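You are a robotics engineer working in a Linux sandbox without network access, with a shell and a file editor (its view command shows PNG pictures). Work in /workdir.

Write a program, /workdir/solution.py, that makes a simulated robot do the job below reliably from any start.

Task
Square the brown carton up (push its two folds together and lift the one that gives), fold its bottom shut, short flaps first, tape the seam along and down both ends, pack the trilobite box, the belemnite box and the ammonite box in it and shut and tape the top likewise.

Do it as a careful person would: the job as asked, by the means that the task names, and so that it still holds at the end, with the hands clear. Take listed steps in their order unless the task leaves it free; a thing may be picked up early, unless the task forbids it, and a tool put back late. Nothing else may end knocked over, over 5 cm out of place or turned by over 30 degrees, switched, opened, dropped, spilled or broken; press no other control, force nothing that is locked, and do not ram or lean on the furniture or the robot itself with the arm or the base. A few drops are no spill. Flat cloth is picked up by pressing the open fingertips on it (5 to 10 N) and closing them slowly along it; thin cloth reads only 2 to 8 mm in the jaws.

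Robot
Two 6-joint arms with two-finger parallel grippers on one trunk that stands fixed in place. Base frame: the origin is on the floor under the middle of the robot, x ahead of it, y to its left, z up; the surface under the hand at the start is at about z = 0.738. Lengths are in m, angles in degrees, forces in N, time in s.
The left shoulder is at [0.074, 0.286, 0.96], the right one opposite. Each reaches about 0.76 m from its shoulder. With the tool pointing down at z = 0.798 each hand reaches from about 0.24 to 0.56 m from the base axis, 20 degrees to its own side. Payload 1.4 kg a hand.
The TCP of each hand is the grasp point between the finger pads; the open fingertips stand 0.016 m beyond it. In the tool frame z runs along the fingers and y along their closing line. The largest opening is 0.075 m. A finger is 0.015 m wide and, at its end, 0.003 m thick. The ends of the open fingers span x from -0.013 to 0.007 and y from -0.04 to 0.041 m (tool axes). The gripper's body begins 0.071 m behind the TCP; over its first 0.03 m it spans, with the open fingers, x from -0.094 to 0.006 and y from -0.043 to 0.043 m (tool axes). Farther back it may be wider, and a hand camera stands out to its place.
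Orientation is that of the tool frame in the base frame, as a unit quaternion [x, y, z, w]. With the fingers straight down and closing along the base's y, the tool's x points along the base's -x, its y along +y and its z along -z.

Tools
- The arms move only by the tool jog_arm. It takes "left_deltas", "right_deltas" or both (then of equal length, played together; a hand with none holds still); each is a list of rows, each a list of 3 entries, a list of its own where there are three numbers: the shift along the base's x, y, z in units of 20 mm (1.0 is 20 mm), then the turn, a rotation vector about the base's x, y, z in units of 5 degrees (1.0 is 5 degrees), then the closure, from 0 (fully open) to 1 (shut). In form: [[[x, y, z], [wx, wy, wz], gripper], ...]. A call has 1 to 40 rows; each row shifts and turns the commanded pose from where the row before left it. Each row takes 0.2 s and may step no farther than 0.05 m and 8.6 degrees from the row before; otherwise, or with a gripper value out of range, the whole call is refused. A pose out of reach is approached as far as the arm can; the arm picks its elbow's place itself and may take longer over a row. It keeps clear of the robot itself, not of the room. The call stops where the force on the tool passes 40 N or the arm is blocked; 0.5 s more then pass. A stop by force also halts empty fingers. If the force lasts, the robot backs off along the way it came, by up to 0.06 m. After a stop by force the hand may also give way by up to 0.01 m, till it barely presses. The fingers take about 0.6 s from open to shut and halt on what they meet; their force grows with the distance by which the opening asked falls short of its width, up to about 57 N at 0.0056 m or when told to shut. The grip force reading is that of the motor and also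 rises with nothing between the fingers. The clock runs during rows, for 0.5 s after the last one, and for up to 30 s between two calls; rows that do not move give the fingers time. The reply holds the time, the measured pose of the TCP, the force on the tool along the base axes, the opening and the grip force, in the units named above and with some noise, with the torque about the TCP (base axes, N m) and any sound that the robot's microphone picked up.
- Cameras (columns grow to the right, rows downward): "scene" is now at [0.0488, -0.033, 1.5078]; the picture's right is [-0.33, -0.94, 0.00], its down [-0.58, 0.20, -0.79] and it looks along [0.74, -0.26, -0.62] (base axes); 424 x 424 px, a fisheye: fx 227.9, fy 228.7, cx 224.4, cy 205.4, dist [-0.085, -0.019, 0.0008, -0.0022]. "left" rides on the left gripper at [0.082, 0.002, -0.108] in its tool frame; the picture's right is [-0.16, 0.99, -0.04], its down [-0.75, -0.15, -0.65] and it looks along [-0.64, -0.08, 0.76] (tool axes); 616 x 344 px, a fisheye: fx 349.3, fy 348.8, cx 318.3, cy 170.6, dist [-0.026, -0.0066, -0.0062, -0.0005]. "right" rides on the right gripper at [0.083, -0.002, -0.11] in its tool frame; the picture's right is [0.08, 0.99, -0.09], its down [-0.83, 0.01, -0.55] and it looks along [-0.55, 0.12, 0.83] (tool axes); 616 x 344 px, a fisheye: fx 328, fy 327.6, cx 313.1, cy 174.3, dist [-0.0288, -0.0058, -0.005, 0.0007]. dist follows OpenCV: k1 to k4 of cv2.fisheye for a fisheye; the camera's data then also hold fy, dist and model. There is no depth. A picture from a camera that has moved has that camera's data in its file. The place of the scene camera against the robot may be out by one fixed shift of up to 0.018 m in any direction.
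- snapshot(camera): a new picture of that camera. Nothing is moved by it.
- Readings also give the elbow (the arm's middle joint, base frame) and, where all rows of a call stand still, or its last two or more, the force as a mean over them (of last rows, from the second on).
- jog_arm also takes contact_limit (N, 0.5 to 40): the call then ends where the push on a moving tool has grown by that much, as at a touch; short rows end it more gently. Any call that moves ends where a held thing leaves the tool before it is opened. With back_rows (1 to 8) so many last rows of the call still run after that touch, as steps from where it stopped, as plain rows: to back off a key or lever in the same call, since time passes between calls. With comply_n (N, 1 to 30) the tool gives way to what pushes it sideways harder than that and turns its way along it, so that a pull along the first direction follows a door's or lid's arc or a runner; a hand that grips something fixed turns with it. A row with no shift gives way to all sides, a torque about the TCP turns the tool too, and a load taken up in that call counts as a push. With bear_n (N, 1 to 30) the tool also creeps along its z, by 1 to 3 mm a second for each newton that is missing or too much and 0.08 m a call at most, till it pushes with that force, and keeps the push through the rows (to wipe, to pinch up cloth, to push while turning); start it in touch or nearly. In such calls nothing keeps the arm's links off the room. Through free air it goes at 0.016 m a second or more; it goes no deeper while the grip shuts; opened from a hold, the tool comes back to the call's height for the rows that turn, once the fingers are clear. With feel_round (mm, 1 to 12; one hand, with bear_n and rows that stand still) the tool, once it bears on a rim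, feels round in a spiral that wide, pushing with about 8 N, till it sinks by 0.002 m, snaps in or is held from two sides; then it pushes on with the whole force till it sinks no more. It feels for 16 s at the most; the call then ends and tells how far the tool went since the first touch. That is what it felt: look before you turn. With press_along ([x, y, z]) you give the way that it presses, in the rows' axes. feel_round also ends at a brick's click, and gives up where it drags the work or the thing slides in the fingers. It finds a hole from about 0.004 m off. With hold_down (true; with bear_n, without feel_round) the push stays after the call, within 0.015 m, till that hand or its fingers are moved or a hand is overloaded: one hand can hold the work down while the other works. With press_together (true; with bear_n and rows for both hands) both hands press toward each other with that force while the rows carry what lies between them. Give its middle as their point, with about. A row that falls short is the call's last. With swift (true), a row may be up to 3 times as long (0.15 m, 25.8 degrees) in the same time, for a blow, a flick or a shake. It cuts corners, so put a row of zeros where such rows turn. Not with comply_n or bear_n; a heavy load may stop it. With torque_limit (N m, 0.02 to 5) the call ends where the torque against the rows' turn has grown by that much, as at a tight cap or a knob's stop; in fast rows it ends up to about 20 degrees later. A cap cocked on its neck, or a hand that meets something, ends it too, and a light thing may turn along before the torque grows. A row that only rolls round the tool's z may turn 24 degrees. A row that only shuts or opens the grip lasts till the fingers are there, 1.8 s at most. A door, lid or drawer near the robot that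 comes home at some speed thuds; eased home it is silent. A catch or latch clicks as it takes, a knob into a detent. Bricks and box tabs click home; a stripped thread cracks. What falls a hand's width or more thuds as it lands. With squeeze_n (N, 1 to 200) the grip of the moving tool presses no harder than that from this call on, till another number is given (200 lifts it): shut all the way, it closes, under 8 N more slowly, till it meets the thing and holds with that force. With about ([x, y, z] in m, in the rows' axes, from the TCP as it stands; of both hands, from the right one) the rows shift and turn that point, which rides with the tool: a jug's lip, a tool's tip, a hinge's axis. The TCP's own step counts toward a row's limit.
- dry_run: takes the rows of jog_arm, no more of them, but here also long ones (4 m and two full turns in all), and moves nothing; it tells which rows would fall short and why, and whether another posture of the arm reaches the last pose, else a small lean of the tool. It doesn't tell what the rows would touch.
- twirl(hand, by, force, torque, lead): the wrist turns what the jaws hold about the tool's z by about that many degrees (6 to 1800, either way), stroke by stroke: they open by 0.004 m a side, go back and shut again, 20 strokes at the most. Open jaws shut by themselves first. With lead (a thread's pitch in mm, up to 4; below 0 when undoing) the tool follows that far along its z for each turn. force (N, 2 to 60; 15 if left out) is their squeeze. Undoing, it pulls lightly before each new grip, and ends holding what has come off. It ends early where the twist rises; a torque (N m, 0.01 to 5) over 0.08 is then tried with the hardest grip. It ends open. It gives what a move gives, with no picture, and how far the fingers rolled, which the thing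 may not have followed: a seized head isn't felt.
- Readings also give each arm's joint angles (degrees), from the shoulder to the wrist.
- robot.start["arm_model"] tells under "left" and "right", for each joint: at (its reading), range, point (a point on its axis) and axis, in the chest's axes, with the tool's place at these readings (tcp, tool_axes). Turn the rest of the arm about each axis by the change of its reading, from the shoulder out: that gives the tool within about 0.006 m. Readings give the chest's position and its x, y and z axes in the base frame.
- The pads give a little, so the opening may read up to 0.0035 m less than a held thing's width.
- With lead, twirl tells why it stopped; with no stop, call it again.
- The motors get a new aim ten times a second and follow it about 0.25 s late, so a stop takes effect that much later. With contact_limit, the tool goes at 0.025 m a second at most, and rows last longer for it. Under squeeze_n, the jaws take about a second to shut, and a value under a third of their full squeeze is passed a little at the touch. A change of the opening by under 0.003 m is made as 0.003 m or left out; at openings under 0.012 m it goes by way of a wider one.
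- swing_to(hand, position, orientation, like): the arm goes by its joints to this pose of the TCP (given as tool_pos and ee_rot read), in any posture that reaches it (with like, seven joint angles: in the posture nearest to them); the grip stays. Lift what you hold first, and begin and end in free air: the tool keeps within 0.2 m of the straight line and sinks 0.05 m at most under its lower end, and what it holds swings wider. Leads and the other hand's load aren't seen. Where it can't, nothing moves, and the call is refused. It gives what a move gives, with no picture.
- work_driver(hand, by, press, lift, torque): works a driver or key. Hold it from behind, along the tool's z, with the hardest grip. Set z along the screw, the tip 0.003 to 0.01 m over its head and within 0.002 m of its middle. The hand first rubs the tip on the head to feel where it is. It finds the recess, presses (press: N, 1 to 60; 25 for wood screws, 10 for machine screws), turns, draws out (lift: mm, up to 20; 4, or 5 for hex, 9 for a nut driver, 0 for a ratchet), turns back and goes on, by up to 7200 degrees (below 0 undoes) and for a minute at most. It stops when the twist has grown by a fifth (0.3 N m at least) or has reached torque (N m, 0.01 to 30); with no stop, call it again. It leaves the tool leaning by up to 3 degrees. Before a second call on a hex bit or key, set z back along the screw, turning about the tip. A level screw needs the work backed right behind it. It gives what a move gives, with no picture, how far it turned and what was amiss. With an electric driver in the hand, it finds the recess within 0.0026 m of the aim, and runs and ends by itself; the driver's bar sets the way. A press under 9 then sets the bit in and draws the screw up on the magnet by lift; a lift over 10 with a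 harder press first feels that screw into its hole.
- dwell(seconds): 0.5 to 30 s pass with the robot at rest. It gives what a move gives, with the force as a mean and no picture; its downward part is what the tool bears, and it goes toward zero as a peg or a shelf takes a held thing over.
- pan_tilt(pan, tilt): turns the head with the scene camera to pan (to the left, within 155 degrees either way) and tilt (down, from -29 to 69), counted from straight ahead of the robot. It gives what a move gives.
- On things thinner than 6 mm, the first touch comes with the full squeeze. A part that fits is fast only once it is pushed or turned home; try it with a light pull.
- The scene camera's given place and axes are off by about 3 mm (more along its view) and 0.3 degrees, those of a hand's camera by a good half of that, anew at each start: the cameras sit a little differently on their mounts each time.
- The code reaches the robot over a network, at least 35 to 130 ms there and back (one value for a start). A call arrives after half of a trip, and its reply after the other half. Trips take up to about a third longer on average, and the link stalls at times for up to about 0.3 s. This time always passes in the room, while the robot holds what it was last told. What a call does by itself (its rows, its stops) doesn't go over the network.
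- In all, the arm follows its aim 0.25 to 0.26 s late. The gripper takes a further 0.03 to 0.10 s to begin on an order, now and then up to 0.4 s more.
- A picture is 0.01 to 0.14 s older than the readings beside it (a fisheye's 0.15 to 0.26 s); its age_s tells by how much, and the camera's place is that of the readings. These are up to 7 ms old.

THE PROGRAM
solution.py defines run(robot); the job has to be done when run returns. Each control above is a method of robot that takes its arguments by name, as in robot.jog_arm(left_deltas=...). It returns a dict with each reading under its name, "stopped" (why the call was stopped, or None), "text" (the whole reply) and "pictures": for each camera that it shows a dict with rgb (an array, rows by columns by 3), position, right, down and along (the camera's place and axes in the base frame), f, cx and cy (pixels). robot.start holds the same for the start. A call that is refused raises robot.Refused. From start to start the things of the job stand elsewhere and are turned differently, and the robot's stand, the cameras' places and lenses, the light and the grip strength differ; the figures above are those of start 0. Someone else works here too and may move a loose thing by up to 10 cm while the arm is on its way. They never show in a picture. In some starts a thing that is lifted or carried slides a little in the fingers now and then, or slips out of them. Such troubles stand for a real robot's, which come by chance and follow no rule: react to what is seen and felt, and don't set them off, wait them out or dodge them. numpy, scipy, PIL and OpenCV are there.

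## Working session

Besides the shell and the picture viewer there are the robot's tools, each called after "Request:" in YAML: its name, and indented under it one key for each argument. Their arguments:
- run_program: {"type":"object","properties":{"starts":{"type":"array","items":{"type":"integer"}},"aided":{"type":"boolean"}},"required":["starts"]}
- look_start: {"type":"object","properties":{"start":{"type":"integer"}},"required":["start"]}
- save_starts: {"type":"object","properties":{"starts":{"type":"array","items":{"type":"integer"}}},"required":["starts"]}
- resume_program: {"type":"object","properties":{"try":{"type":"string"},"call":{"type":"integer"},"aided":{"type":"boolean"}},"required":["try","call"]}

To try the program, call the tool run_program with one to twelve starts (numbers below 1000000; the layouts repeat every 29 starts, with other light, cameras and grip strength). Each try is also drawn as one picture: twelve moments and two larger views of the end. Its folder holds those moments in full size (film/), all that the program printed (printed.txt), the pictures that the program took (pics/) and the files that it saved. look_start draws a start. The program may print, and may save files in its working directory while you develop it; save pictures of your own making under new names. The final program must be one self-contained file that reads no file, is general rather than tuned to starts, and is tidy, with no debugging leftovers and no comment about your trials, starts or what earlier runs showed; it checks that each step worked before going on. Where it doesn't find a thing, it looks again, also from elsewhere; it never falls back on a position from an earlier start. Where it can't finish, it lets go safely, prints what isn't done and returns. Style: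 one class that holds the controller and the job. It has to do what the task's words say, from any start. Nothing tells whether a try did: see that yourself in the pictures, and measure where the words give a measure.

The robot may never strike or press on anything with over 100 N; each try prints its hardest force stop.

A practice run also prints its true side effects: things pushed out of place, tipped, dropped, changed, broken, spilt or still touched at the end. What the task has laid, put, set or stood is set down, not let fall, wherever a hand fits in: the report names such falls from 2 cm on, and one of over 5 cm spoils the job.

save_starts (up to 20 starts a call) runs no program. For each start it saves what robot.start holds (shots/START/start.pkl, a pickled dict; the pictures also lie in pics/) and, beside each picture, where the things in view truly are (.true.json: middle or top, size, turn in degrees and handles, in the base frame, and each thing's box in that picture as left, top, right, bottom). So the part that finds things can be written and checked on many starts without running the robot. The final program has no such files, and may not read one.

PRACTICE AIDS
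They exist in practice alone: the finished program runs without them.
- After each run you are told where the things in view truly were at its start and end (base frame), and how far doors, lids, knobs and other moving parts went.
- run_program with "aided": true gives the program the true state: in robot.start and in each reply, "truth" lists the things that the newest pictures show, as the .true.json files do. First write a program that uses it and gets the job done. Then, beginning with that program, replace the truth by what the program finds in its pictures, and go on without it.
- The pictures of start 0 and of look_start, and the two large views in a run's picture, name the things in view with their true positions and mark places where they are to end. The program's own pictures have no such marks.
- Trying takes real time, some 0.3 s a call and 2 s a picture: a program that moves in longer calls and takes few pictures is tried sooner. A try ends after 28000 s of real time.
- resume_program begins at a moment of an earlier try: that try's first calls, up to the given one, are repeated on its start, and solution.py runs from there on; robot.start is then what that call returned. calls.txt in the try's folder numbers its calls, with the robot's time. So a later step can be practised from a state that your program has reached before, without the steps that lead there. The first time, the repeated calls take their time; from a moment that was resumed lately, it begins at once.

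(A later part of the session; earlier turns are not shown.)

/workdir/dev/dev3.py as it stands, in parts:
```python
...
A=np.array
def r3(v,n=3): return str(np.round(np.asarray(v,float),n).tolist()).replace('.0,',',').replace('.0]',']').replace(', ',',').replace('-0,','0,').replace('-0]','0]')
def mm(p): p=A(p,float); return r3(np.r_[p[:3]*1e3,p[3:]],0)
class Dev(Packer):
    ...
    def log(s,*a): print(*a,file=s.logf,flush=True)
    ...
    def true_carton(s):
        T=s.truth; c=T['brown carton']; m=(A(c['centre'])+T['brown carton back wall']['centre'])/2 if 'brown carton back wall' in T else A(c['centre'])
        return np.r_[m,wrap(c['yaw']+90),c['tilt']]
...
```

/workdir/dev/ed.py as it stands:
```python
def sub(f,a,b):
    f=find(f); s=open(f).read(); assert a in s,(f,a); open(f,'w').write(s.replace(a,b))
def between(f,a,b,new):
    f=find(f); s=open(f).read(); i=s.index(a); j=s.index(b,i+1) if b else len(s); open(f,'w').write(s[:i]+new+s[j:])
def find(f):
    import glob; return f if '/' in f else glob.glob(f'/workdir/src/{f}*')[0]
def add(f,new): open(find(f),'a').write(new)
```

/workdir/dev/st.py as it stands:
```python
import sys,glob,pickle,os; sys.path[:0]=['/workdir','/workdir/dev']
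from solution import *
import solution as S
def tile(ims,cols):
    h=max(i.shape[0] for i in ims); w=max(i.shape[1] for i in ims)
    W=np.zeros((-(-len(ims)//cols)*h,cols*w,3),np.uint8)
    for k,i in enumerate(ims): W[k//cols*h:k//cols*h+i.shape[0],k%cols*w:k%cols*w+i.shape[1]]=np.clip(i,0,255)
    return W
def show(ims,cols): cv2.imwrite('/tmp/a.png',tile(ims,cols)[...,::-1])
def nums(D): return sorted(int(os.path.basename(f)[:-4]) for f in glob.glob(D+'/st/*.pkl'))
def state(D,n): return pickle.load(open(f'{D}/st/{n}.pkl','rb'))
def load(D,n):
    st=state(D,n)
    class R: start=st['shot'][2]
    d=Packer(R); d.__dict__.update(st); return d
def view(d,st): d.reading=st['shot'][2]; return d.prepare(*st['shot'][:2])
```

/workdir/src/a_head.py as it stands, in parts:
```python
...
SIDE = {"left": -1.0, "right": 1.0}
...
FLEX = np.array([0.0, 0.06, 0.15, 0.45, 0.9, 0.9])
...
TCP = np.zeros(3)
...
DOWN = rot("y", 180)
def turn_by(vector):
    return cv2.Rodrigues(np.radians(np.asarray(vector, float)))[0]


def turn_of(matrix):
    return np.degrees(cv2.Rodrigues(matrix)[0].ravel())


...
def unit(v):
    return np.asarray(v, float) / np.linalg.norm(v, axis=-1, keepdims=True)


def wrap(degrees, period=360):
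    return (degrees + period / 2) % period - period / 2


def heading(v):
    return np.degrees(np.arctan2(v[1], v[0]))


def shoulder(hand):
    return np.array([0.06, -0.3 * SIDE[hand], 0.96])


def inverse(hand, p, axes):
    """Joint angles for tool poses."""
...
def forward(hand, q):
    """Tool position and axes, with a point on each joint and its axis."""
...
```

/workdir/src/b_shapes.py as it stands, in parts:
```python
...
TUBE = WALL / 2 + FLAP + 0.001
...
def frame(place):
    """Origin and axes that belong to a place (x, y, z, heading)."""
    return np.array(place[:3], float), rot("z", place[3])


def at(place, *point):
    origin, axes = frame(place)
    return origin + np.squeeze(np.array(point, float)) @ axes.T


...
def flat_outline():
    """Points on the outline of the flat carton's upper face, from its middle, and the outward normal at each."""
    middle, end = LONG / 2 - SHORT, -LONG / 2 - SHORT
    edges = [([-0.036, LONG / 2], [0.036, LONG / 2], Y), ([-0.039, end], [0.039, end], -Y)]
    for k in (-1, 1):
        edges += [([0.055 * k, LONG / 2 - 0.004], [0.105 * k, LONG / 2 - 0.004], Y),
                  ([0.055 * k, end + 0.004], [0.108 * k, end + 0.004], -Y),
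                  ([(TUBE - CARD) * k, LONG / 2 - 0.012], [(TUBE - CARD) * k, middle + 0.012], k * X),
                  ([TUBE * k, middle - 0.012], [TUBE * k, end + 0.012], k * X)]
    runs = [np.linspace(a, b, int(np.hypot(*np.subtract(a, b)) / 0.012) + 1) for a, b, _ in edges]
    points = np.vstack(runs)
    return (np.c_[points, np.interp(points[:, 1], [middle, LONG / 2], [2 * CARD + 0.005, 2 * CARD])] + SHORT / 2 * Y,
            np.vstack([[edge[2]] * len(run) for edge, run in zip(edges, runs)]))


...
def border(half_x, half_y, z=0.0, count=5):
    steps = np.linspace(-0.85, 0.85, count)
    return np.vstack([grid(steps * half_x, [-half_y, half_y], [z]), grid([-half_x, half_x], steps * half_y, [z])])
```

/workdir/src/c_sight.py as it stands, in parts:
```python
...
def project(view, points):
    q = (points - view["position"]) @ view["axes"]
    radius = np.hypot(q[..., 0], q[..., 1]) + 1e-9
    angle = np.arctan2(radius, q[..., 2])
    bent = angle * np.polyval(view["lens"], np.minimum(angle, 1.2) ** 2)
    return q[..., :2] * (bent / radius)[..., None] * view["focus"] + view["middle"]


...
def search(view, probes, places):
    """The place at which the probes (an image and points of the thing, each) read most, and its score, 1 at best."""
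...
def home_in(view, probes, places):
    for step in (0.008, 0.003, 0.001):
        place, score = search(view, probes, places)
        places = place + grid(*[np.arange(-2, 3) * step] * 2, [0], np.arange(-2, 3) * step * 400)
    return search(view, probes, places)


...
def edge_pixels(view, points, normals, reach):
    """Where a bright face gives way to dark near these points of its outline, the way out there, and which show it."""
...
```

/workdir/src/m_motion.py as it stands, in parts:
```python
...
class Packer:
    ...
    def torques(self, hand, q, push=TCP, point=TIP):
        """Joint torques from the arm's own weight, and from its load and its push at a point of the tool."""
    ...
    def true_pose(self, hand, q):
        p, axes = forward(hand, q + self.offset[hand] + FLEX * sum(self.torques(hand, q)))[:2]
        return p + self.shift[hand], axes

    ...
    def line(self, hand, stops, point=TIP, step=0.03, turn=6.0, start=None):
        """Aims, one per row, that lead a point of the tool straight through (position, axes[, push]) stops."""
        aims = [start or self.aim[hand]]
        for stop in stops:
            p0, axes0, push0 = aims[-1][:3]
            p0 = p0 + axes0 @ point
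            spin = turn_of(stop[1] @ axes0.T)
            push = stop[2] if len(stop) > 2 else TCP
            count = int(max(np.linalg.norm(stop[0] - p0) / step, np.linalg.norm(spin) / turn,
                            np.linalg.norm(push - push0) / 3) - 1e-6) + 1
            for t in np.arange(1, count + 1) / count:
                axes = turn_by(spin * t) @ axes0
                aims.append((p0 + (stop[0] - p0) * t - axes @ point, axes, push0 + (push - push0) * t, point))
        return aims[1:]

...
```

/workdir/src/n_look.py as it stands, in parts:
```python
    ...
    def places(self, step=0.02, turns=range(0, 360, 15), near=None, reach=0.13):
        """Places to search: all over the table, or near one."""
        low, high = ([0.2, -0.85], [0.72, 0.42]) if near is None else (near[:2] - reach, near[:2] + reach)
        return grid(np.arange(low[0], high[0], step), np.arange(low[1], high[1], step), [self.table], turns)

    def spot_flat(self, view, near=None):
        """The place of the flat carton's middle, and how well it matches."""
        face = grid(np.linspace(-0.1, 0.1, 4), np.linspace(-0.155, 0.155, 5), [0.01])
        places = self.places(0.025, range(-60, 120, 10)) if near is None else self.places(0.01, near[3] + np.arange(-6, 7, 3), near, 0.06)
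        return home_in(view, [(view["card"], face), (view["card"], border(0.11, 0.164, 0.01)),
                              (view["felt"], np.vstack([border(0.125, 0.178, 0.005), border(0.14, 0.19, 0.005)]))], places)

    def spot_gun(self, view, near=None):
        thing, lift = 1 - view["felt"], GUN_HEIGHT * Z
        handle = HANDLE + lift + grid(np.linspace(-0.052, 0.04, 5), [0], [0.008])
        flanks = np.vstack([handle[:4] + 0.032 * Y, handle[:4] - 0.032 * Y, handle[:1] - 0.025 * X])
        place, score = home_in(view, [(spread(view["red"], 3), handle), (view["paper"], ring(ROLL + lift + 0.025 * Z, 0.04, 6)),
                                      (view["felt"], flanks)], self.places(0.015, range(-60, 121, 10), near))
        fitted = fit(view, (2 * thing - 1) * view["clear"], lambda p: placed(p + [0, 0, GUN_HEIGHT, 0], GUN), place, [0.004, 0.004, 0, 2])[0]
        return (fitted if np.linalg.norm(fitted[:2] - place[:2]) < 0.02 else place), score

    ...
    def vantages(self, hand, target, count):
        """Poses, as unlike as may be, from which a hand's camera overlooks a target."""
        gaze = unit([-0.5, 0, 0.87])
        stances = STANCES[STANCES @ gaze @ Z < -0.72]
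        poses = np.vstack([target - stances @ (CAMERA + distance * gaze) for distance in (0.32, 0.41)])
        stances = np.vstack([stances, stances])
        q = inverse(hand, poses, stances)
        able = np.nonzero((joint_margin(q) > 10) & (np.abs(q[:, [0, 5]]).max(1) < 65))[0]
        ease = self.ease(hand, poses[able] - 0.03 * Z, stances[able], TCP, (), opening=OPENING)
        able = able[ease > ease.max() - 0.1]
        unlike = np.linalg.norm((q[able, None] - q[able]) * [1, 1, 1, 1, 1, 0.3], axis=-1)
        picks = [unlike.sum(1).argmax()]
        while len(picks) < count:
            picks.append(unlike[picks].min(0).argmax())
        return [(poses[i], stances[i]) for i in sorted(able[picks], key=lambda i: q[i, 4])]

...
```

View /tmp/a.png

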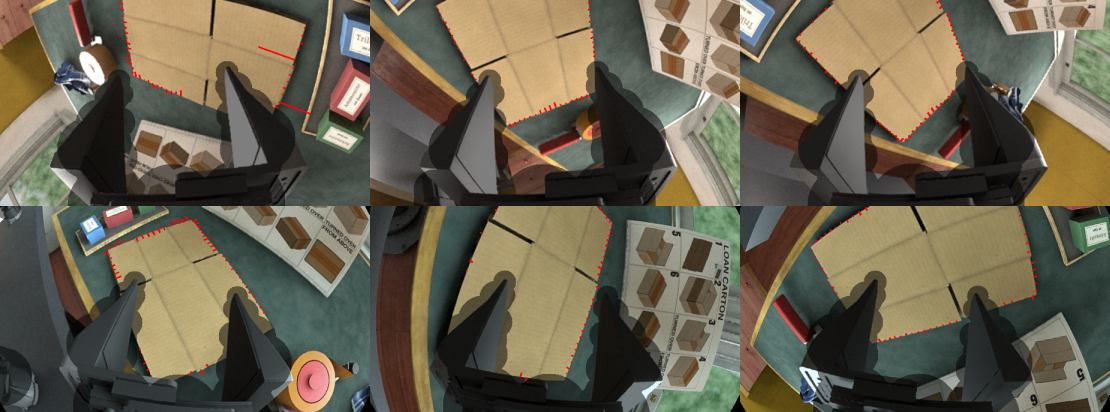

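```bash
cd /workdir && cat > /tmp/t2.py <<'E'
from st import *
out=pickle.load(open('/tmp/pnp.pkl','rb')); out={k:v for k,v in out.items() if len(v)>=3}
d=load('runs/049_start5',3); K=list(out)
TQ={k:[sum(d.torques(k[1],o[0])) for o in out[k]] for k in K}
sp=np.r_[[.8,.8,.8,4,1.2,.8],[.002]*3,[.0017]*3,[.17]*3]
def res(x,gs,det=False):
    g=x[:18]*gs; R=[x]; E=[]
    for k,v in zip(K,x[18:].reshape(-1,15)*sp):
        h=k[1]; home=shoulder(h)+.25*X; qh=inverse(h,home,DOWN)
        tp=lambda q,t:forward(h,q+v[:6]+(FLEX+g[:6])*t+g[6:12]*np.tanh(t/.05)+g[12:18])[:2]
        sh=v[6:9]+home-tp(qh,sum(d.torques(h,qh)))[0]
        for (q,m,P,Ax,W),t in zip(out[k],TQ[k]):
            p,a=tp(q,t); e=np.r_[(p+sh+a@(m[0]+v[9:12])-P)*1e3,turn_of(Ax.T@a@m[1]@turn_by(v[12:]))]; R.append(W@e); E.append(e)
        if det: print(k[0][14:],k[1][0],r3(v[:6],1),mm(sh),mm(v[6:9]),mm(v[9:12]),r3(v[12:],1),r3([np.linalg.norm(r) for r in R[-len(out[k]):]],0))
    if det: print('rms',r3(np.sqrt(np.mean(np.square(E),0)),2),'g',r3(g,2))
    return np.concatenate(R)
for gs in (np.zeros(18),np.r_[0,.2,.2,.5,.5,.5,[0]*12],np.r_[0,.2,.2,.5,.5,.5,[.3]*6,[.5]*6]):
    r=least_squares(res,np.zeros(18+15*len(K)),args=(gs,),max_nfev=8,loss='soft_l1',f_scale=2); print('cost',round(r.cost),len(r.fun)-len(r.x)); res(r.x,gs,True) if gs[1]==0 or gs[7] else print(r3(r.x[:6]*gs[:6],2))
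E
dev/py /tmp/t2.py
```

```text
cost 345 210
1 l [-0.4,0.1,0,2.3,1.1,0.2] [13,-4,2] [0,0,0] [-1,0,0] [0,0,0] [3,5,5]
1 r [-0.9,-0.1,-0.3,1.2,-1.6,0.4] [7,-1,1] [0,0,-1] [0,1,0] [0,0.1,0] [3,6,4]
13 l [-0.3,0.2,-0.1,2.4,1.7,1.3] [12,-4,2] [-1,1,0] [-1,0,-1] [-0.1,0.1,0] [4,3,2,3,4]
17 l [0.8,-0.5,-0.1,-3.8,2.2,-3.4] [-11,-5,3] [2,0,-1] [0,0,0] [0,0,0.2] [9,11,7,8]
17 r [0,-1,0.5,2.5,0.9,-0.7] [18,3,1] [2,0,2] [1,1,0] [0.1,0.1,0] [4,5,6]
18 l [-0.1,-0.7,-0.3,2,0,-1.6] [12,-1,-2] [2,0,-1] [-1,0,1] [0,0,0.1] [7,3,4,3,2]
18 r [-0.4,0,0,-0.3,0.3,0.5] [2,3,4] [0,0,0] [0,0,0] [0,0,0] [2,3,4]
5 l [0.6,-0.8,0.2,4.3,0.7,-0.6] [22,1,-1] [0,0,1] [-1,1,-1] [0,0,0.1] [18,2,7,6]
5 r [-0.4,-0.7,0.1,0.6,-0.2,0.5] [8,0,2] [2,-1,1] [0,0,0] [0,0,0] [4,3,4,5,4]
rms [5.94,11.84,8.16,1.55,1.59,0.78] g [0,0,0,0,0,0,0,0,0,0,0,0,0,0,0,0,0,0]
cost 339 210
[0,-0.02,0.09,-0.24,-0.03,0.03]
cost 361 210
1 l [-0.3,0.4,0,1.8,0.8,0.5] [13,-4,3] [0,0,0] [-1,1,0] [-0.1,0.1,0] [3,4,6]
1 r [-0.7,0.2,-0.2,0.8,-1.9,0.7] [7,-1,1] [-1,0,-1] [0,1,1] [0,0.1,0.1] [3,6,3]
13 l [-0.2,0.4,-0.1,2.3,1.3,1.7] [13,-4,2] [-1,0,0] [-1,0,-1] [-0.1,0.1,0] [4,3,1,3,4]
17 l [1,-0.2,-0.1,-4.1,1.9,-3.3] [-10,-5,3] [2,0,-1] [0,0,0] [0,0,0.2] [10,14,7,9]
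17 r [0,-0.7,0.5,2.2,0.6,-0.5] [19,4,2] [2,0,2] [1,1,0] [0.1,0.1,0] [4,6,7]
18 l [0,-0.4,-0.5,1.8,-0.3,-1.3] [13,-2,-3] [2,0,-1] [-1,0,1] [0,0,0.1] [6,3,5,3,2]
18 r [-0.3,0.3,0,-0.6,-0.1,0.8] [3,3,5] [0,1,0] [0,0,0] [0,0,0] [2,3,4]
5 l [0.8,-0.5,0.1,4.1,0.2,-0.3] [23,1,-1] [0,0,1] [0,0,0] [0,0,0] [18,2,6,5]
5 r [-0.5,-0.3,0.1,0.1,-0.4,0.6] [8,1,3] [2,-1,1] [0,1,0] [0,0,0] [4,3,4,6,3]
rms [5.91,11.94,8.02,1.55,1.56,0.81] g [0,0.01,0.08,-0.12,-0.19,0.03,0,-0.13,-0.02,-0.06,0.12,0.19,-0.1,-0.37,-0.05,0.13,0.36,-0.34]
```

```bash
cd /workdir && cat > /tmp/t3.py <<'E'
from st import *
CAL={5:{'left':[0.32,-1.31,-0.24,4.69,-0.11,0,21.82,1.66,-4.79],'right':[-0.08,-0.52,-0.54,0.96,-0.19,0,4.95,0.05,1.36]},
     17:{'left':[0.7,-0.44,-0.66,-3.81,1.35,0,-14.71,-2.37,3.67],'right':[0.04,-0.23,-0.9,3.25,0.99,0,12.61,4.4,-0.32]}}
out=pickle.load(open('/tmp/pnp.pkl','rb')); d=load('runs/049_start5',3)
for s in (17,5):
  for h in SIDE:
    d.offset[h]=A(CAL[s][h][:6]); d.shift[h]=A(CAL[s][h][6:])/1e3
    for q,m,P,Ax,W in out[(f'runs/049_start{s}',h)]:
        p,a=d.true_pose(h,q); print(s,h[0],r3(q,0),r3(m[0]*1e3,1),r3(turn_of(m[1]),1),'|',mm(P-p-a@m[0]),r3(turn_of(a.T@Ax@m[1].T),1))
print(state('runs/049_start17',5)['shot'][2]['t']); os.system('head -12 runs/049_start17/calls.txt; sed -n 8,20p runs/049_start17/log.txt | grep -v "#"')
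E
dev/py /tmp/t3.py | cut -c1-150
```

```text
1 3.8 s jog_arm
2 5.2 s pan_tilt
3 5.3 s snapshot
4 11.6 s jog_arm
5 11.7 s snapshot
6 14.1 s jog_arm
7 14.2 s snapshot
8 16.9 s jog_arm
9 17.0 s snapshot
10 21.6 s jog_arm
11 21.7 s snapshot
12 24.5 s jog_arm
6 t14 travel l [403,-97,953] e[-3,-1,1] w75 q[30,60,41,73,34,62] 
8 t17 travel l [300,-124,941] e[-3,0,-3] w75 q[48,33,74,50,66,52] 
10 t22 travel l [403,-79,938] e[-2,0,0] w75 q[51,49,39,75,87,-54] 
12 t24 travel l [360,-78,928] e[-2,0,-4] w75 q[61,24,89,36,105,-63] 
14 t30 travel<rest l [280,455,992] e[-1,0,2] w75 q[-35,-7,103,67,90,0] 
15 t34 travel r [310,-369,947] e[-2,4,-1] w75 q[-58,16,127,70,31,59] 
17 t38 travel r [300,-270,873] e[1,0,1] w75 q[-32,-5,151,23,42,47] 
17 l [27,46,78,42,26,64] [83.9,10.8,-109.7] [-32.6,-31.4,89.9] | [-13,4,-14] [0.6,-1.2,4.4]
17 l [30,60,41,73,34,62] [83.6,10.3,-109.9] [-32.7,-31.3,90] | [2,4,-9] [0,-0.3,2.2]
17 l [48,33,74,50,66,52] [83.6,10.5,-109.6] [-32.7,-31.3,90] | [10,10,-17] [0.3,0.7,2.9]
17 l [51,49,39,75,87,-54] [83.7,10.6,-109.9] [-32.4,-31.4,90.1] | [5,-3,-3] [-0.5,0.7,2.5]
17 r [-58,16,127,70,31,59] [83.6,-9.8,-106.8] [-30.3,-29.4,77.8] | [-5,2,1] [-0.4,1.1,-1.5]
17 r [12,26,88,73,88,56] [83.3,-9.8,-106.7] [-30.2,-29.5,77.8] | [-4,2,-1] [-0.7,-0.9,-0.8]
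17 r [59,39,111,63,148,-57] [83.3,-9.9,-106.8] [-30.3,-29.5,77.8] | [0,-4,3] [-0.2,0.7,-0.6]
5 l [37,54,49,69,42,41] [84.9,6.8,-108] [-25.9,-29.6,91.2] | [-20,-8,-1] [-1.7,-1.6,0.9]
5 l [54,33,73,48,68,58] [84.3,6.6,-108.1] [-25.9,-29.6,91.2] | [-3,-1,-4] [-1.1,-0.6,1.2]
5 l [56,59,39,62,75,43] [84.8,7,-108.2] [-25.9,-29.6,91.2] | [1,1,-2] [-1,-0.2,0.7]
5 l [63,41,57,61,102,-59] [84.6,6.9,-108] [-25.8,-29.5,91.1] | [-11,-14,7] [-0.4,2.9,1.2]
5 r [-64,-9,140,71,37,45] [80.8,-8.3,-109.8] [-28.2,-23.3,85.7] | [1,-6,-3] [-0.1,0.8,1]
5 r [-4,21,97,71,77,54] [80.8,-7.9,-109.7] [-28.3,-23.3,85.7] | [0,4,-2] [-0.1,-0.7,0.5]
5 r [7,-27,149,33,97,-55] [81,-7.8,-109.5] [-28.3,-23.5,85.6] | [-1,-1,-4] [0,-0.4,1]
5 r [34,-12,119,73,106,34] [81,-7.8,-109.9] [-28.4,-23.4,85.8] | [-1,-1,-5] [0.2,-0.6,0.7]
5 r [56,25,124,57,142,-52] [81.1,-8.1,-109.6] [-28.2,-23.4,85.6] | [-3,-1,-1] [-0.1,0.8,1]
11.6
```

```bash
cd /workdir && dev/py - <<'E'
from ed import *
between('n_',"        return home_in(view, [(view[\"card\"], face)","    def spot_gun",'''        probes = [(view["card"], face), (view["card"], border(0.108, 0.163, 0.01))]
        place = search(view, probes + [(view["felt"], border(0.14, 0.19))], places)[0]
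        return home_in(view, probes + [(1 - view["card"], border(0.122, 0.177, 0.01))], self.places(0.008, place[3] + np.arange(-6, 7, 3), place, 0.028))

''')
sub('n_',"gaze = unit([-0.5, 0, 0.87])","gaze = unit([-0.58, 0, 0.81])")
sub('b_',"                  ([TUBE * k, middle - 0.012]","                  ([0.055 * k, middle + 0.004], [0.105 * k, middle + 0.004], -Y),\n                  ([0.055 * k, middle - 0.004], [0.105 * k, middle - 0.004], Y),\n                  ([TUBE * k, middle - 0.012]")
E
dev/re; cat > /tmp/t4.py <<'E'
from st import *
pts,nr=flat_outline(); grp=np.r_[0,np.cumsum(np.linalg.norm(np.diff(pts,axis=0),axis=1)>.016)]; G=grp.max()+1; data={}
for D in sorted(glob.glob('runs/049_*')):
    if '21' in D: continue
    N=nums(D); d=load(D,N[0]); V=[view(d,state(D,n)) for n in N[:-1]]; d.truth=T=state(D,N[-1])['truth']
    tr=Dev.true_carton(d)[:4]; tr[2]=d.truth['brown carton']['centre'][2]-.00175
    P=A([T['brown carton '+k]['centre'] for k in('back top flap','front top flap','left top flap','back bottom flap','front bottom flap','left bottom flap')]); tr[3]=(heading((P[:3]-P[3:]).sum(0))+wrap(heading(P[1]+P[4]-P[0]-P[3])-90))/2
    for v in V[1:]:
        own,s=d.spot_flat(v,tr); p0,a0=v['position'],v['axes']; x=np.zeros(7)
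        def f(x):
            v['position']=p0+x[:3]/1e3; v['axes']=a0@turn_by(x[3:6]); return np.r_[((project(v,at(tr,pts[seen]))-px[seen])*ou[seen]).sum(1)+x[6],x/[30,30,30,5,5,5,.3]]
        for reach in (10,4,2):
            px,ou,seen=edge_pixels(v,at(own,pts),nr@frame(own)[1].T,reach); r=least_squares(f,x,loss='soft_l1',f_scale=.5); x=r.x; f(x); own=tr
        seen[np.nonzero(seen)[0][np.abs(r.fun[:-7])>1.5]]=0
        if s>.3 and seen.sum()>30: data.setdefault((D,v['camera']),[]).append(({k:v[k] for k in('focus','middle','lens','mount','joints')},tr,px[seen],ou[seen],seen,sum(d.torques(v['camera'],v['joints']))))
pickle.dump(data,open('/tmp/edges.pkl','wb'))
E
cat > /tmp/t5.py <<'E'
from st import *
import scipy.sparse as sps
pts,nr=flat_outline(); grp=np.r_[0,np.cumsum((np.linalg.norm(np.diff(pts,axis=0),axis=1)>.016)|(np.abs(np.diff(nr,axis=0)).sum(1)>0))]; G=grp.max()+1
data=pickle.load(open('/tmp/edges.pkl','rb')); K=list(data); d=load('runs/049_start5',3)
sp=np.r_[[.8,.8,.8,4,1.2,2],[.002]*3,[.0017]*3,[.17]*3,.4,1e-5]
gs=np.r_[0,.1,.1,.3,.3,.3,[float(sys.argv[1])]*6,[.001]*G]; n=len(gs); sp[-1]=float(sys.argv[2]); HT={h:sum(d.torques(h,inverse(h,shoulder(h)+.25*X,DOWN))) for h in SIDE}
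def res(x,det=False):
    g=x[:n]*gs; R=[x]; PP=pts+nr*g[12:][grp][:,None]; own=[]
    for i,(k,v) in enumerate(zip(K,x[n:].reshape(-1,17)*sp)):
        h=k[1]; home=shoulder(h)+.25*X; qh=inverse(h,home,DOWN)
        tp=lambda q,t:forward(h,q+v[:6]+(FLEX+g[:6])*t+g[6:12]*np.tanh(t/.05))[:2]
        sh=v[6:9]+home-tp(qh,HT[h])[0]
        for w,tr,px,ou,seen,t in data[k]:
            p,a=tp(w['joints'],t); m=w['mount']; w=dict(w,position=p+sh+a@(m[0]+v[9:12]),axes=a@m[1]@turn_by(v[12:15]),focus=w['focus']*(1+v[16]))
            R.append((((project(w,at(tr,PP[seen]))-px)*ou).sum(1)+v[15])/.7); own+=[i]*len(px)
        if det: print(k[0][14:],k[1][0],r3(v[:6],1),mm(sh),mm(v[6:9]),mm(v[9:12]),r3(v[12:16],1),r3(v[16]),r3([r.std()*.7 for r in R[-len(data[k]):]],1))
    if det: print('g',r3(g[:12],2),r3(g[12:]*1e3,1))
    res.own=A(own); return np.concatenate(R)
x=np.zeros(n+17*len(K)); M=np.zeros((len(res(x)),len(x)),bool); M[:len(x)]=np.eye(len(x)); M[len(x):,:n]=1
for i in range(len(K)): M[len(x):][res.own==i,n+17*i:n+17*i+17]=1
from scipy.optimize._numdiff import approx_derivative
r=least_squares(res,x,jac=lambda x:approx_derivative(res,x,method='2-point',abs_step=1e-4,sparsity=sps.csr_matrix(M)).toarray(),max_nfev=14); print(round(r.cost),len(r.fun)); res(r.x,True)
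E
dev/py /tmp/t4.py 2>&1 | tail -3; dev/py /tmp/t5.py 0 0 > /tmp/o1 & dev/py /tmp/t5.py .3 .01 | sed -n '1p;$p'; wait; cat /tmp/o1
```

```text
1833 3926
g [0,-0.02,-0.18,0.35,-0.33,0,0,0.05,0.26,-0.02,0.04,-0.03] [1.5,1.3,2,1.8,3,1.5,1.2,3.3,2.4,2.1,-2.3,1.3,1.2,-2.2]
1913 3926
1 l [-0.5,0.5,1,1.9,0.5,0.2] [12,-1,3] [0,2,-2] [2,0,1] [-0.5,0.5,0.3,-0.1] -0.0 [0.4,0.4,0.6,0.3,0.4]
1 r [-1.4,0.3,0.2,1.7,-2,-0.4] [3,0,-1] [-4,-1,-2] [1,1,-2] [-0.1,-0.2,-0.2,0] 0.0 [0.4,0.3,0.2,0.4,0.3]
13 l [0.1,0.2,-0.6,3.9,1.5,1.8] [12,0,-5] [-1,3,0] [2,2,1] [-0.6,-0.1,-0.1,0] -0.0 [0.7,0.8,0.3,0.5,0.6]
13 r [-1.5,0.1,0.3,-0.2,-1.9,-2.1] [-2,1,5] [-2,-2,3] [-1,0,2] [0.2,-0.1,-0.2,-0.2] 0.0 [0.5,0.5,0.4,0.6,0.4]
17 l [-0.6,1.1,0.9,-4.7,0.7,-3.8] [-21,-8,8] [-4,0,-3] [1,-2,-3] [-0.1,0.6,0.6,0] 0.0 [1,1.3,0.8,0.5,0.5]
17 r [0.7,0.8,1.1,1.7,0.8,-0.4] [16,-1,8] [4,0,2] [6,-3,-4] [-0.4,0.5,0.5,0.1] 0.0 [0.6,1.3,0.4,0.9,0.5]
18 l [-0.6,0.2,-0.4,2.4,0,-1.9] [6,-6,-1] [-1,-2,2] [0,-1,1] [0,0.3,0.3,0.2] -0.0 [0.6,0.4,0.3,0.4,0.3]
18 r [-2.5,-0.2,0.6,0.8,-0.4,-1.4] [-6,16,3] [-12,6,2] [-1,2,1] [0,-0.7,-0.6,0.1] -0.0 [0.8,0.4,0.7,0.8,0.6]
23 l [-0.9,0.3,-0.6,-0.2,-0.4,-1.6] [-9,-4,-3] [-5,0,-2] [0,-3,-1] [0,0.3,0.4,0] -0.0 [0.5,0.5,0.3]
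23 r [-0.1,-0.5,0.8,1.6,1.7,-4.5] [8,6,3] [-1,-3,3] [3,0,0] [0,0,-0.1,-0.2] -0.0 [0.5,0.4,0.4,0.4,0.4]
5 l [-0.2,0.2,1.2,3.1,1,-1.4] [2,9,23] [-16,13,21] [-14,4,13] [1.2,-0.2,-0.2,0.2] 0.0 [0.8,0.8,0.7,1.3,0.5]
5 r [0.2,-0.2,-0.1,1.1,0,1.2] [1,-4,4] [-3,-2,6] [0,1,3] [0.1,0.1,0.1,0] 0.0 [0.4,0.7,0.5,0.5,0.4]
g [0,-0.03,-0.18,0.31,-0.26,-0.02,0,0,0,0,0,0] [1.6,1.5,2,2,3.2,1.4,1.3,3.5,2.4,2.3,-2.3,1.3,1.4,-2.1]
```

```bash
cd /workdir && dev/py - <<'E'
from ed import *
sub('/tmp/t5.py',"R.append((((project(w,at(tr,PP[seen]))-px)*ou).sum(1)+v[15])/.7); own+=[i]*len(px)",
"""f=lambda w:((project(w,at(tr,PP[seen]))-px)*ou).sum(1)+v[15]
            if id(px) not in WW:
                J=A([f(dict(w,axes=w['axes']@turn_by(e*.12)))-f(w) for e in np.eye(3)]+[f(dict(w,position=w['position']+e*.0005))-f(w) for e in np.eye(3)]+[(grp[seen]==j)*.25 for j in range(G)]); WW[id(px)]=np.linalg.inv(np.linalg.cholesky(J.T@J+.3**2*np.eye(len(px))))
            R.append(WW[id(px)]@f(w)); own+=[i]*len(px)""")
sub('/tmp/t5.py',"def res(","WW={}\ndef res(")
sub('/tmp/t5.py',"r.std()*.7","r.std()")
E
dev/py /tmp/t5.py 0 0 > /tmp/o1 & dev/py /tmp/t5.py .3 .01 | sed -n '1p;$p'; wait; cat /tmp/o1
```

```text
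1268 3926
g [0,-0.04,-0.1,-0.15,-0.99,0,0,0.05,0.09,0.16,0.13,0.05] [1.8,1.8,2.2,2.3,2.2,1.3,1.2,2.5,2.6,2.5,-0.2,1.1,1.3,-0.2]
1310 3926
1 l [-0.5,0.5,0.4,2.1,1.1,0.2] [10,-2,2] [-2,3,0] [1,0,1] [-0.4,0.2,0.2,-0.1] -0.0 [0.6,0.5,0.8,0.6,0.5]
1 r [-1,0,0,1,-1.5,0.1] [2,-3,0] [-3,-3,0] [0,1,-1] [0,0.1,0,0.1] 0.0 [0.8,0.5,0.4,0.6,0.7]
13 l [0.1,0.5,0.1,2.6,1.5,2] [12,1,1] [0,4,0] [0,0,-1] [-0.3,0.1,0.1,0] 0.0 [0.8,0.6,0.4,0.7,0.7]
13 r [-1.1,0.1,-0.2,-0.3,-1.7,-1.9] [-2,-1,2] [-1,-2,1] [0,-1,0] [0.2,0.1,0,0] -0.0 [1,0.6,0.5,0.6,0.6]
17 l [-0.3,1,0,-4.3,1.5,-3.8] [-21,-6,6] [-5,2,-2] [1,0,-2] [-0.1,0.2,0.3,0] 0.0 [0.6,0.7,0.7,0.5,0.5]
17 r [-0.3,1,1.7,-0.1,0.8,-1.1] [12,4,11] [3,0,0] [6,-1,-6] [-0.1,0.1,0.1,-0.1] 0.0 [0.9,1.6,0.6,1.6,1.2]
18 l [-0.3,0.5,-0.8,2.2,0.1,-1.6] [7,-2,-1] [0,1,1] [0,-1,0] [-0.1,0.2,0.2,0.1] -0.0 [0.8,0.5,0.7,0.5,0.5]
18 r [-0.8,-0.7,0.8,0.5,0.3,-0.1] [1,7,-1] [-6,3,-2] [-1,1,-1] [-0.2,-0.1,-0.1,0.1] -0.0 [1.2,0.9,1.2,0.8,1]
23 l [-0.5,0.2,-0.9,-0.1,0.2,-1.4] [-7,-3,-4] [-3,0,-3] [0,-2,-2] [-0.1,0.1,0.2,0] -0.0 [0.8,0.6,0.6]
23 r [0,-0.5,0.7,1,1.7,-4.5] [7,5,2] [-1,-3,1] [3,0,-1] [0,0,-0.1,-0.1] 0.0 [0.8,0.6,0.8,0.8,0.7]
5 l [0.5,-0.3,-0.5,5.1,0.8,-0.8] [13,5,-2] [-7,6,5] [-4,3,1] [0.4,0,0,0.1] 0.0 [1.2,0.9,0.7,1.5,1.1]
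5 r [-0.1,-0.2,-0.3,0.9,0,0.8] [2,-1,2] [-2,-1,3] [1,1,0] [0,0.1,0,0.1] 0.0 [0.5,0.7,0.7,0.4,0.6]
g [0,-0.05,-0.09,0.1,-0.75,0.05,0,0,0,0,0,0] [1.7,2,2.2,2.5,2.3,1.5,1.2,2.5,2.5,2.6,-0.2,1.3,1.3,-0.1]
```

```bash
cd /workdir && cut -c1-210 dev/ident.py | sed -n 2,30p; dev/py - <<'E'
from ed import *
sub('/tmp/t5.py',"at(tr,PP[seen]))-px)","at(tr,PP[seen])-g[0]*Z*((((w['position']-at(tr,PP[seen]))*(nr[seen]@frame(tr)[1].T)).sum(1)>0)[:,None]))-px)")
sub('/tmp/t5.py',"gs=np.r_[0,.1","gs=np.r_[.005,.1")
sub('/tmp/t5.py',"K=list(data);","K=[k for k in data if k[0][14:]+k[1][0] not in('17r','18r','5l')];")
E
dev/py /tmp/t5.py 0 0 > /tmp/o1 & dev/py /tmp/t5.py .3 .01 | sed -n '1p;$p'; wait; cat /tmp/o1
```

```text
from base import *
from scipy.optimize import least_squares
np.set_printoptions(precision=2,suppress=True,linewidth=150)
def grav(a,q):
    p,R,P,X=a.fk(q,True)
    ms=[(1,1.3,(P[1]+P[2])/2),(2,1.0,(P[2]+P[3])/2),(3,0.45,P[4]),(4,0.35,P[5]),(5,0.75,p+R@[-0.04,0,-0.09])]
    return A([sum(X[j]@np.cross(c-P[j],[0,0,-9.81*m]) for k,m,c in ms if k>=j) for j in range(6)])
if __name__=='__main__':
  for st in (5,6,17):
    m,chest,data=pickle.load(open(f'runs/014_start{st}/data.pkl','rb'))
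    for h in ('left','right'):
        a=Arm(m[h],chest); D=[e for e in data if e['h']==h]
        Q=A([e['b']['q'] for e in D]); Qa=A([e['a']['q'] for e in D])
        fe=A([a.fk(q)[0]-e['b']['pose'][0] for q,e in zip(Q,D)])
        Qc=A([a.ik(*e['cmd'],q)[0] for q,e in zip(Q,D)])
        G=A([grav(a,q) for q in Q])
        print(st,h,'fk err mm',fe.mean(0)*1e3,fe.std(0)*1e3,'creep',np.abs(Q-Qa).mean(0))
        dq=np.diff(Qc,axis=0); er=(Q-Qc)[1:]; out=[]
        for j in range(6):
            k=np.abs(dq[:,j])>2.5
            M=np.column_stack([np.sign(dq[k,j]),np.ones(k.sum()),G[1:][k,j]]); c=np.linalg.lstsq(M,er[k,j],rcond=1e-3)[0]; out.append([*c,(er[k,j]-M@c).std()])
        o=A(out).T; print('  lag',o[0],'const',o[1],'\n  grav',o[2],'res',o[3])
        B=A([e['b']['box']['centre'] for e in D]); Ms=[];Y=[]
        for q,e,g,b in zip(Q,D,G,B):
            p,R,P,X=a.fk(q,True); J=np.cross(X,b-P).T*np.pi/180
            Ms.append(np.hstack([R*1e-3,J,(J*g)[:,1:5],np.eye(3)*1e-3])); Y.append(b-e['b']['pose'][0])
        M=np.vstack(Ms)*1e3; Y=np.concatenate(Y)*1e3
        for name,cols in [('tool',range(3)),('+off',range(8)),('+flex',[*range(8),9,10,11,12]),('+base',[*range(8),*range(9,16)])]:
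            cols=list(cols); c=np.linalg.lstsq(M[:,cols],Y,rcond=None)[0]; print('  ',name,(Y-M[:,cols]@c).reshape(-1,3).std(0),c)
657 3015
g [0,-0.04,-0.09,-0.21,-0.71,0,0,0.05,-0.07,0.15,0.07,0] [1.8,1.5,2.3,2,1.4,1,1.5,1.8,2.6,2,-0.2,0.8,1.6,0.2]
669 3015
1 l [-0.4,0.3,0.4,2.2,1.1,0.2] [11,-2,2] [-1,3,-1] [0,0,1] [-0.3,0.2,0.2,0] 0.0 [0.6,0.5,0.8,0.5,0.5]
1 r [-1,0,0.1,1,-1.5,0.1] [3,-3,0] [-3,-2,0] [0,1,-1] [0.1,0.1,0,0.1] -0.0 [0.8,0.5,0.4,0.6,0.7]
13 l [0.1,0.2,0.1,2.7,1.5,1.9] [12,1,0] [-1,4,0] [0,0,0] [-0.3,0.1,0.1,0.1] -0.0 [0.7,0.6,0.4,0.7,0.7]
13 r [-1.2,0.1,-0.3,-0.1,-1.8,-1.9] [-1,0,2] [-1,-2,1] [0,0,0] [0.3,0,0,0.1] -0.0 [0.9,0.6,0.5,0.5,0.7]
17 l [-0.3,0.8,0.1,-4.3,1.4,-3.8] [-21,-6,6] [-4,2,-2] [1,0,-2] [-0.1,0.2,0.3,0.1] 0.0 [0.6,0.7,0.7,0.5,0.5]
18 l [-0.3,0.5,-0.9,2.3,0.2,-1.7] [6,-2,-1] [0,1,1] [0,-1,0] [0,0.2,0.2,0.2] -0.0 [0.8,0.5,0.7,0.5,0.6]
23 l [-0.5,0.1,-0.8,-0.1,0,-1.4] [-5,-3,-4] [-3,0,-2] [0,-2,-2] [0,0.1,0.2,0.1] -0.0 [0.7,0.6,0.6]
23 r [-0.1,-0.5,0.7,1.1,1.7,-4.5] [8,6,2] [-1,-3,1] [3,0,-1] [0,0,0,0] 0.0 [0.8,0.6,0.8,0.7,0.8]
5 r [-0.1,-0.1,-0.4,1,0.1,0.8] [3,0,2] [-1,-1,3] [1,1,0] [0,0.1,0.1,0.2] 0.0 [0.4,0.8,0.6,0.4,0.5]
g [0,-0.04,-0.1,0.04,-0.58,0.01,0,0,0,0,0,0] [1.8,1.6,2.3,2.1,1.4,1.1,1.5,1.9,2.6,2.1,-0.2,0.9,1.6,0.2]
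```

```bash
cd /workdir && cat > /tmp/t6.py <<'E'
from st import *
pts,nr=flat_outline(); grp=np.r_[0,np.cumsum((np.linalg.norm(np.diff(pts,axis=0),axis=1)>.016)|(np.abs(np.diff(nr,axis=0)).sum(1)>0))]; G=grp.max()+1
PP=pts+nr*A([1.8,1.6,2.3,2.1,1.4,1.1,1.5,1.9,2.6,2.1,-0.2,0.9,1.6,0.2])[grp][:,None]/1e3
data=pickle.load(open('/tmp/edges.pkl','rb')); d=load('runs/049_start5',3)
for st in (17,5):
  m,chest,dat=pickle.load(open(f'runs/014_start{st}/data.pkl','rb'))
  for h in SIDE:
    D=[e for e in dat if e['h']==h]; Q=A([e['b']['q'] for e in D]); B=A([e['b']['box']['centre'] for e in D]); d.load[h]=(1.1,A([0,0,.01])); TQ=[sum(d.torques(h,q)) for q in Q]; d.load[h]=(0,TCP)
    sp=np.r_[[.8,.8,.8,4,1.2,2],[.02]*3,[.02]*3]
    def f(x):
        v=x*sp; return np.r_[x,np.ravel([(lambda p,a:p+v[6:9]+a@v[9:]-b)(*forward(h,q+v[:6]+FLEX*t)[:2]) for q,t,b in zip(Q,TQ,B)])*1e3]
    r=least_squares(f,np.zeros(12)); v=r.x*sp; print(st,h,len(Q),r3(v[:6],1),mm(v[6:9]),'res',r3(r.fun[12:].reshape(-1,3).std(0),1),'Q',r3(Q.min(0),0),r3(Q.max(0),0))
    for w,tr,px,ou,seen,t in data[(f'runs/049_start{st}',h)]:
        p,a=forward(h,w['joints']+v[:6]+FLEX*t)[:2]; m=w['mount']
        def g(x): return np.r_[((project(dict(w,position=p+v[6:9]+x[:3]/1e3+a@turn_by(x[3:6])@m[0],axes=a@turn_by(x[3:6])@m[1]),at(tr,PP[seen]))-px)*ou).sum(1)+x[6],x[6]]
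        r=least_squares(g,np.zeros(7)); sd=np.sqrt(np.diag(np.linalg.inv(r.jac.T@r.jac)))*.5
        print('   ',r3(w['joints'],0),seen.sum(),'%.2f'%r.fun.std(),r3(r.x[:3],0),r3(r.x[3:],1),'sd',r3(sd[:3],0),r3(sd[3:6],1))
E
dev/py /tmp/t6.py
```

```text
17 left 70 [0.7,-0.5,-0.6,-3.8,1.3,0] [-15,-2,4] res [0.8,1.2,1.3] Q [-23,0,63,-31,33,-95] [43,47,113,80,143,90]
    [27,46,78,42,26,64] 78 0.16 [-3,4,-5] [0,-0.5,3.3,0] sd [1,0,0] [0.1,0.1,0.1]
    [30,60,41,73,34,62] 75 0.17 [3,6,-6] [0.2,-0.2,2.5,0.1] sd [1,0,0] [0.1,0.1,0.1]
    [48,33,74,50,66,52] 70 0.27 [0,4,-7] [-0.9,0,2.7,0.1] sd [1,0,1] [0.1,0.1,0.1]
    [51,49,39,75,87,-54] 60 0.16 [4,2,-3] [-0.3,0.4,2.6,0.1] sd [1,0,1] [0.2,0.1,0.1]
    [61,24,89,36,105,-63] 62 0.14 [2,1,-3] [-0.2,0.9,3.4,0.1] sd [1,1,1] [0.2,0.1,0.1]
17 right 70 [0,-0.2,-0.8,3.2,1,0] [13,4,0] res [1.1,1.3,1.5] Q [-17,-2,44,-19,40,-96] [55,53,126,80,144,92]
    [-58,16,127,70,31,59] 61 0.19 [-2,-1,6] [-0.3,1.1,-1.3,0.2] sd [1,1,1] [0.1,0.2,0.2]
    [-32,-5,151,23,42,47] 47 0.34 [-35,16,-9] [-5.6,-3.5,-3.9,0.1] sd [3,2,3] [0.8,0.5,0.5]
    [12,26,88,73,88,56] 62 0.14 [-2,2,3] [-0.7,-0.5,-1.1,-0.1] sd [1,0,0] [0.1,0.2,0.1]
    [14,-18,144,30,100,-48] 38 0.32 [-29,-3,10] [3.2,0.6,0.6,0.2] sd [5,1,1] [0.8,0.3,0.3]
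    [59,39,111,63,148,-57] 62 0.43 [0,-2,6] [-0.4,0.8,-0.9,0.1] sd [1,1,1] [0.1,0.2,0.1]
5 left 70 [0.3,-1.3,-0.2,4.6,-0.1,0] [22,2,-5] res [0.9,1.3,1.3] Q [-23,0,65,-30,34,-95] [44,47,113,79,142,90]
    [39,63,53,45,36,62] 58 0.46 [-11,4,-4] [-0.5,0,1.4,-0.1] sd [1,0,1] [0.1,0.2,0.1]
    [37,54,49,69,42,41] 76 0.33 [-13,1,-4] [-0.6,-0.5,0.7,0.1] sd [1,1,1] [0.1,0.2,0.1]
    [54,33,73,48,68,58] 77 0.20 [-1,4,-2] [-0.6,0.1,1.1,0.1] sd [1,0,1] [0.1,0.2,0.1]
    [56,59,39,62,75,43] 45 0.19 [-3,14,1] [0.1,-0.4,0.9,0.7] sd [1,1,1] [0.2,0.2,0.1]
    [63,41,57,61,102,-59] 80 0.44 [-8,-3,3] [-0.8,2.2,0.9,0.1] sd [1,1,1] [0.1,0.2,0.1]
5 right 70 [-0.1,-0.5,-0.6,0.9,-0.2,0] [5,0,2] res [0.8,1.1,1.1] Q [-17,-2,43,-20,37,-95] [54,53,125,79,144,92]
    [-64,-9,140,71,37,45] 71 0.13 [0,-3,2] [-0.1,0.3,1,0] sd [1,1,1] [0.1,0.2,0.1]
    [-4,21,97,71,77,54] 58 0.23 [0,2,1] [-0.1,-0.7,0.6,0.1] sd [1,1,0] [0.4,0.1,0.2]
    [7,-27,149,33,97,-55] 73 0.16 [-3,-1,0] [0.1,-0.1,1.1,0.3] sd [0,0,0] [0.1,0.1,0.1]
    [34,-12,119,73,106,34] 87 0.14 [-2,0,0] [0.5,-0.3,0.7,0.1] sd [1,0,1] [0.1,0.1,0.1]
    [56,25,124,57,142,-52] 51 0.12 [-2,-2,2] [0,0.8,0.9,0] sd [1,1,1] [0.2,0.2,0.2]
```

```bash
cd /workdir && cat > /tmp/t7.py <<'E'
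from st import *
data=pickle.load(open('/tmp/edges.pkl','rb')); ims=[]
for D,h,i,n in (('runs/049_start5','left',1,7),('runs/049_start5','left',3,11),('runs/049_start5','left',4,13),('runs/049_start17','right',1,18)):
    im=cv2.imread(f'{D}/v{n:03d}_{h}.png')[...,::-1].copy(); w,tr,px,ou,seen,t=data[(D,h)][i]
    for p in px: cv2.circle(im,tuple(np.round(p).astype(int)),1,(255,0,0),-1)
    ims.append(im[:260,80:560]); print(r3(w['lens']),w['focus'],w['middle'])
show(ims,2)
E
dev/py /tmp/t7.py
```

```text
[0,-0.004,0.002,-0.073,1] [362.8 362.4] [321.1 171.3]
[0,-0.004,0.002,-0.073,1] [362.8 362.4] [321.1 171.3]
[0,-0.004,0.002,-0.073,1] [362.8 362.4] [321.1 171.3]
[0,-0.006,-0.006,-0.038,1] [330.9 330.5] [304.8 164.4]
```

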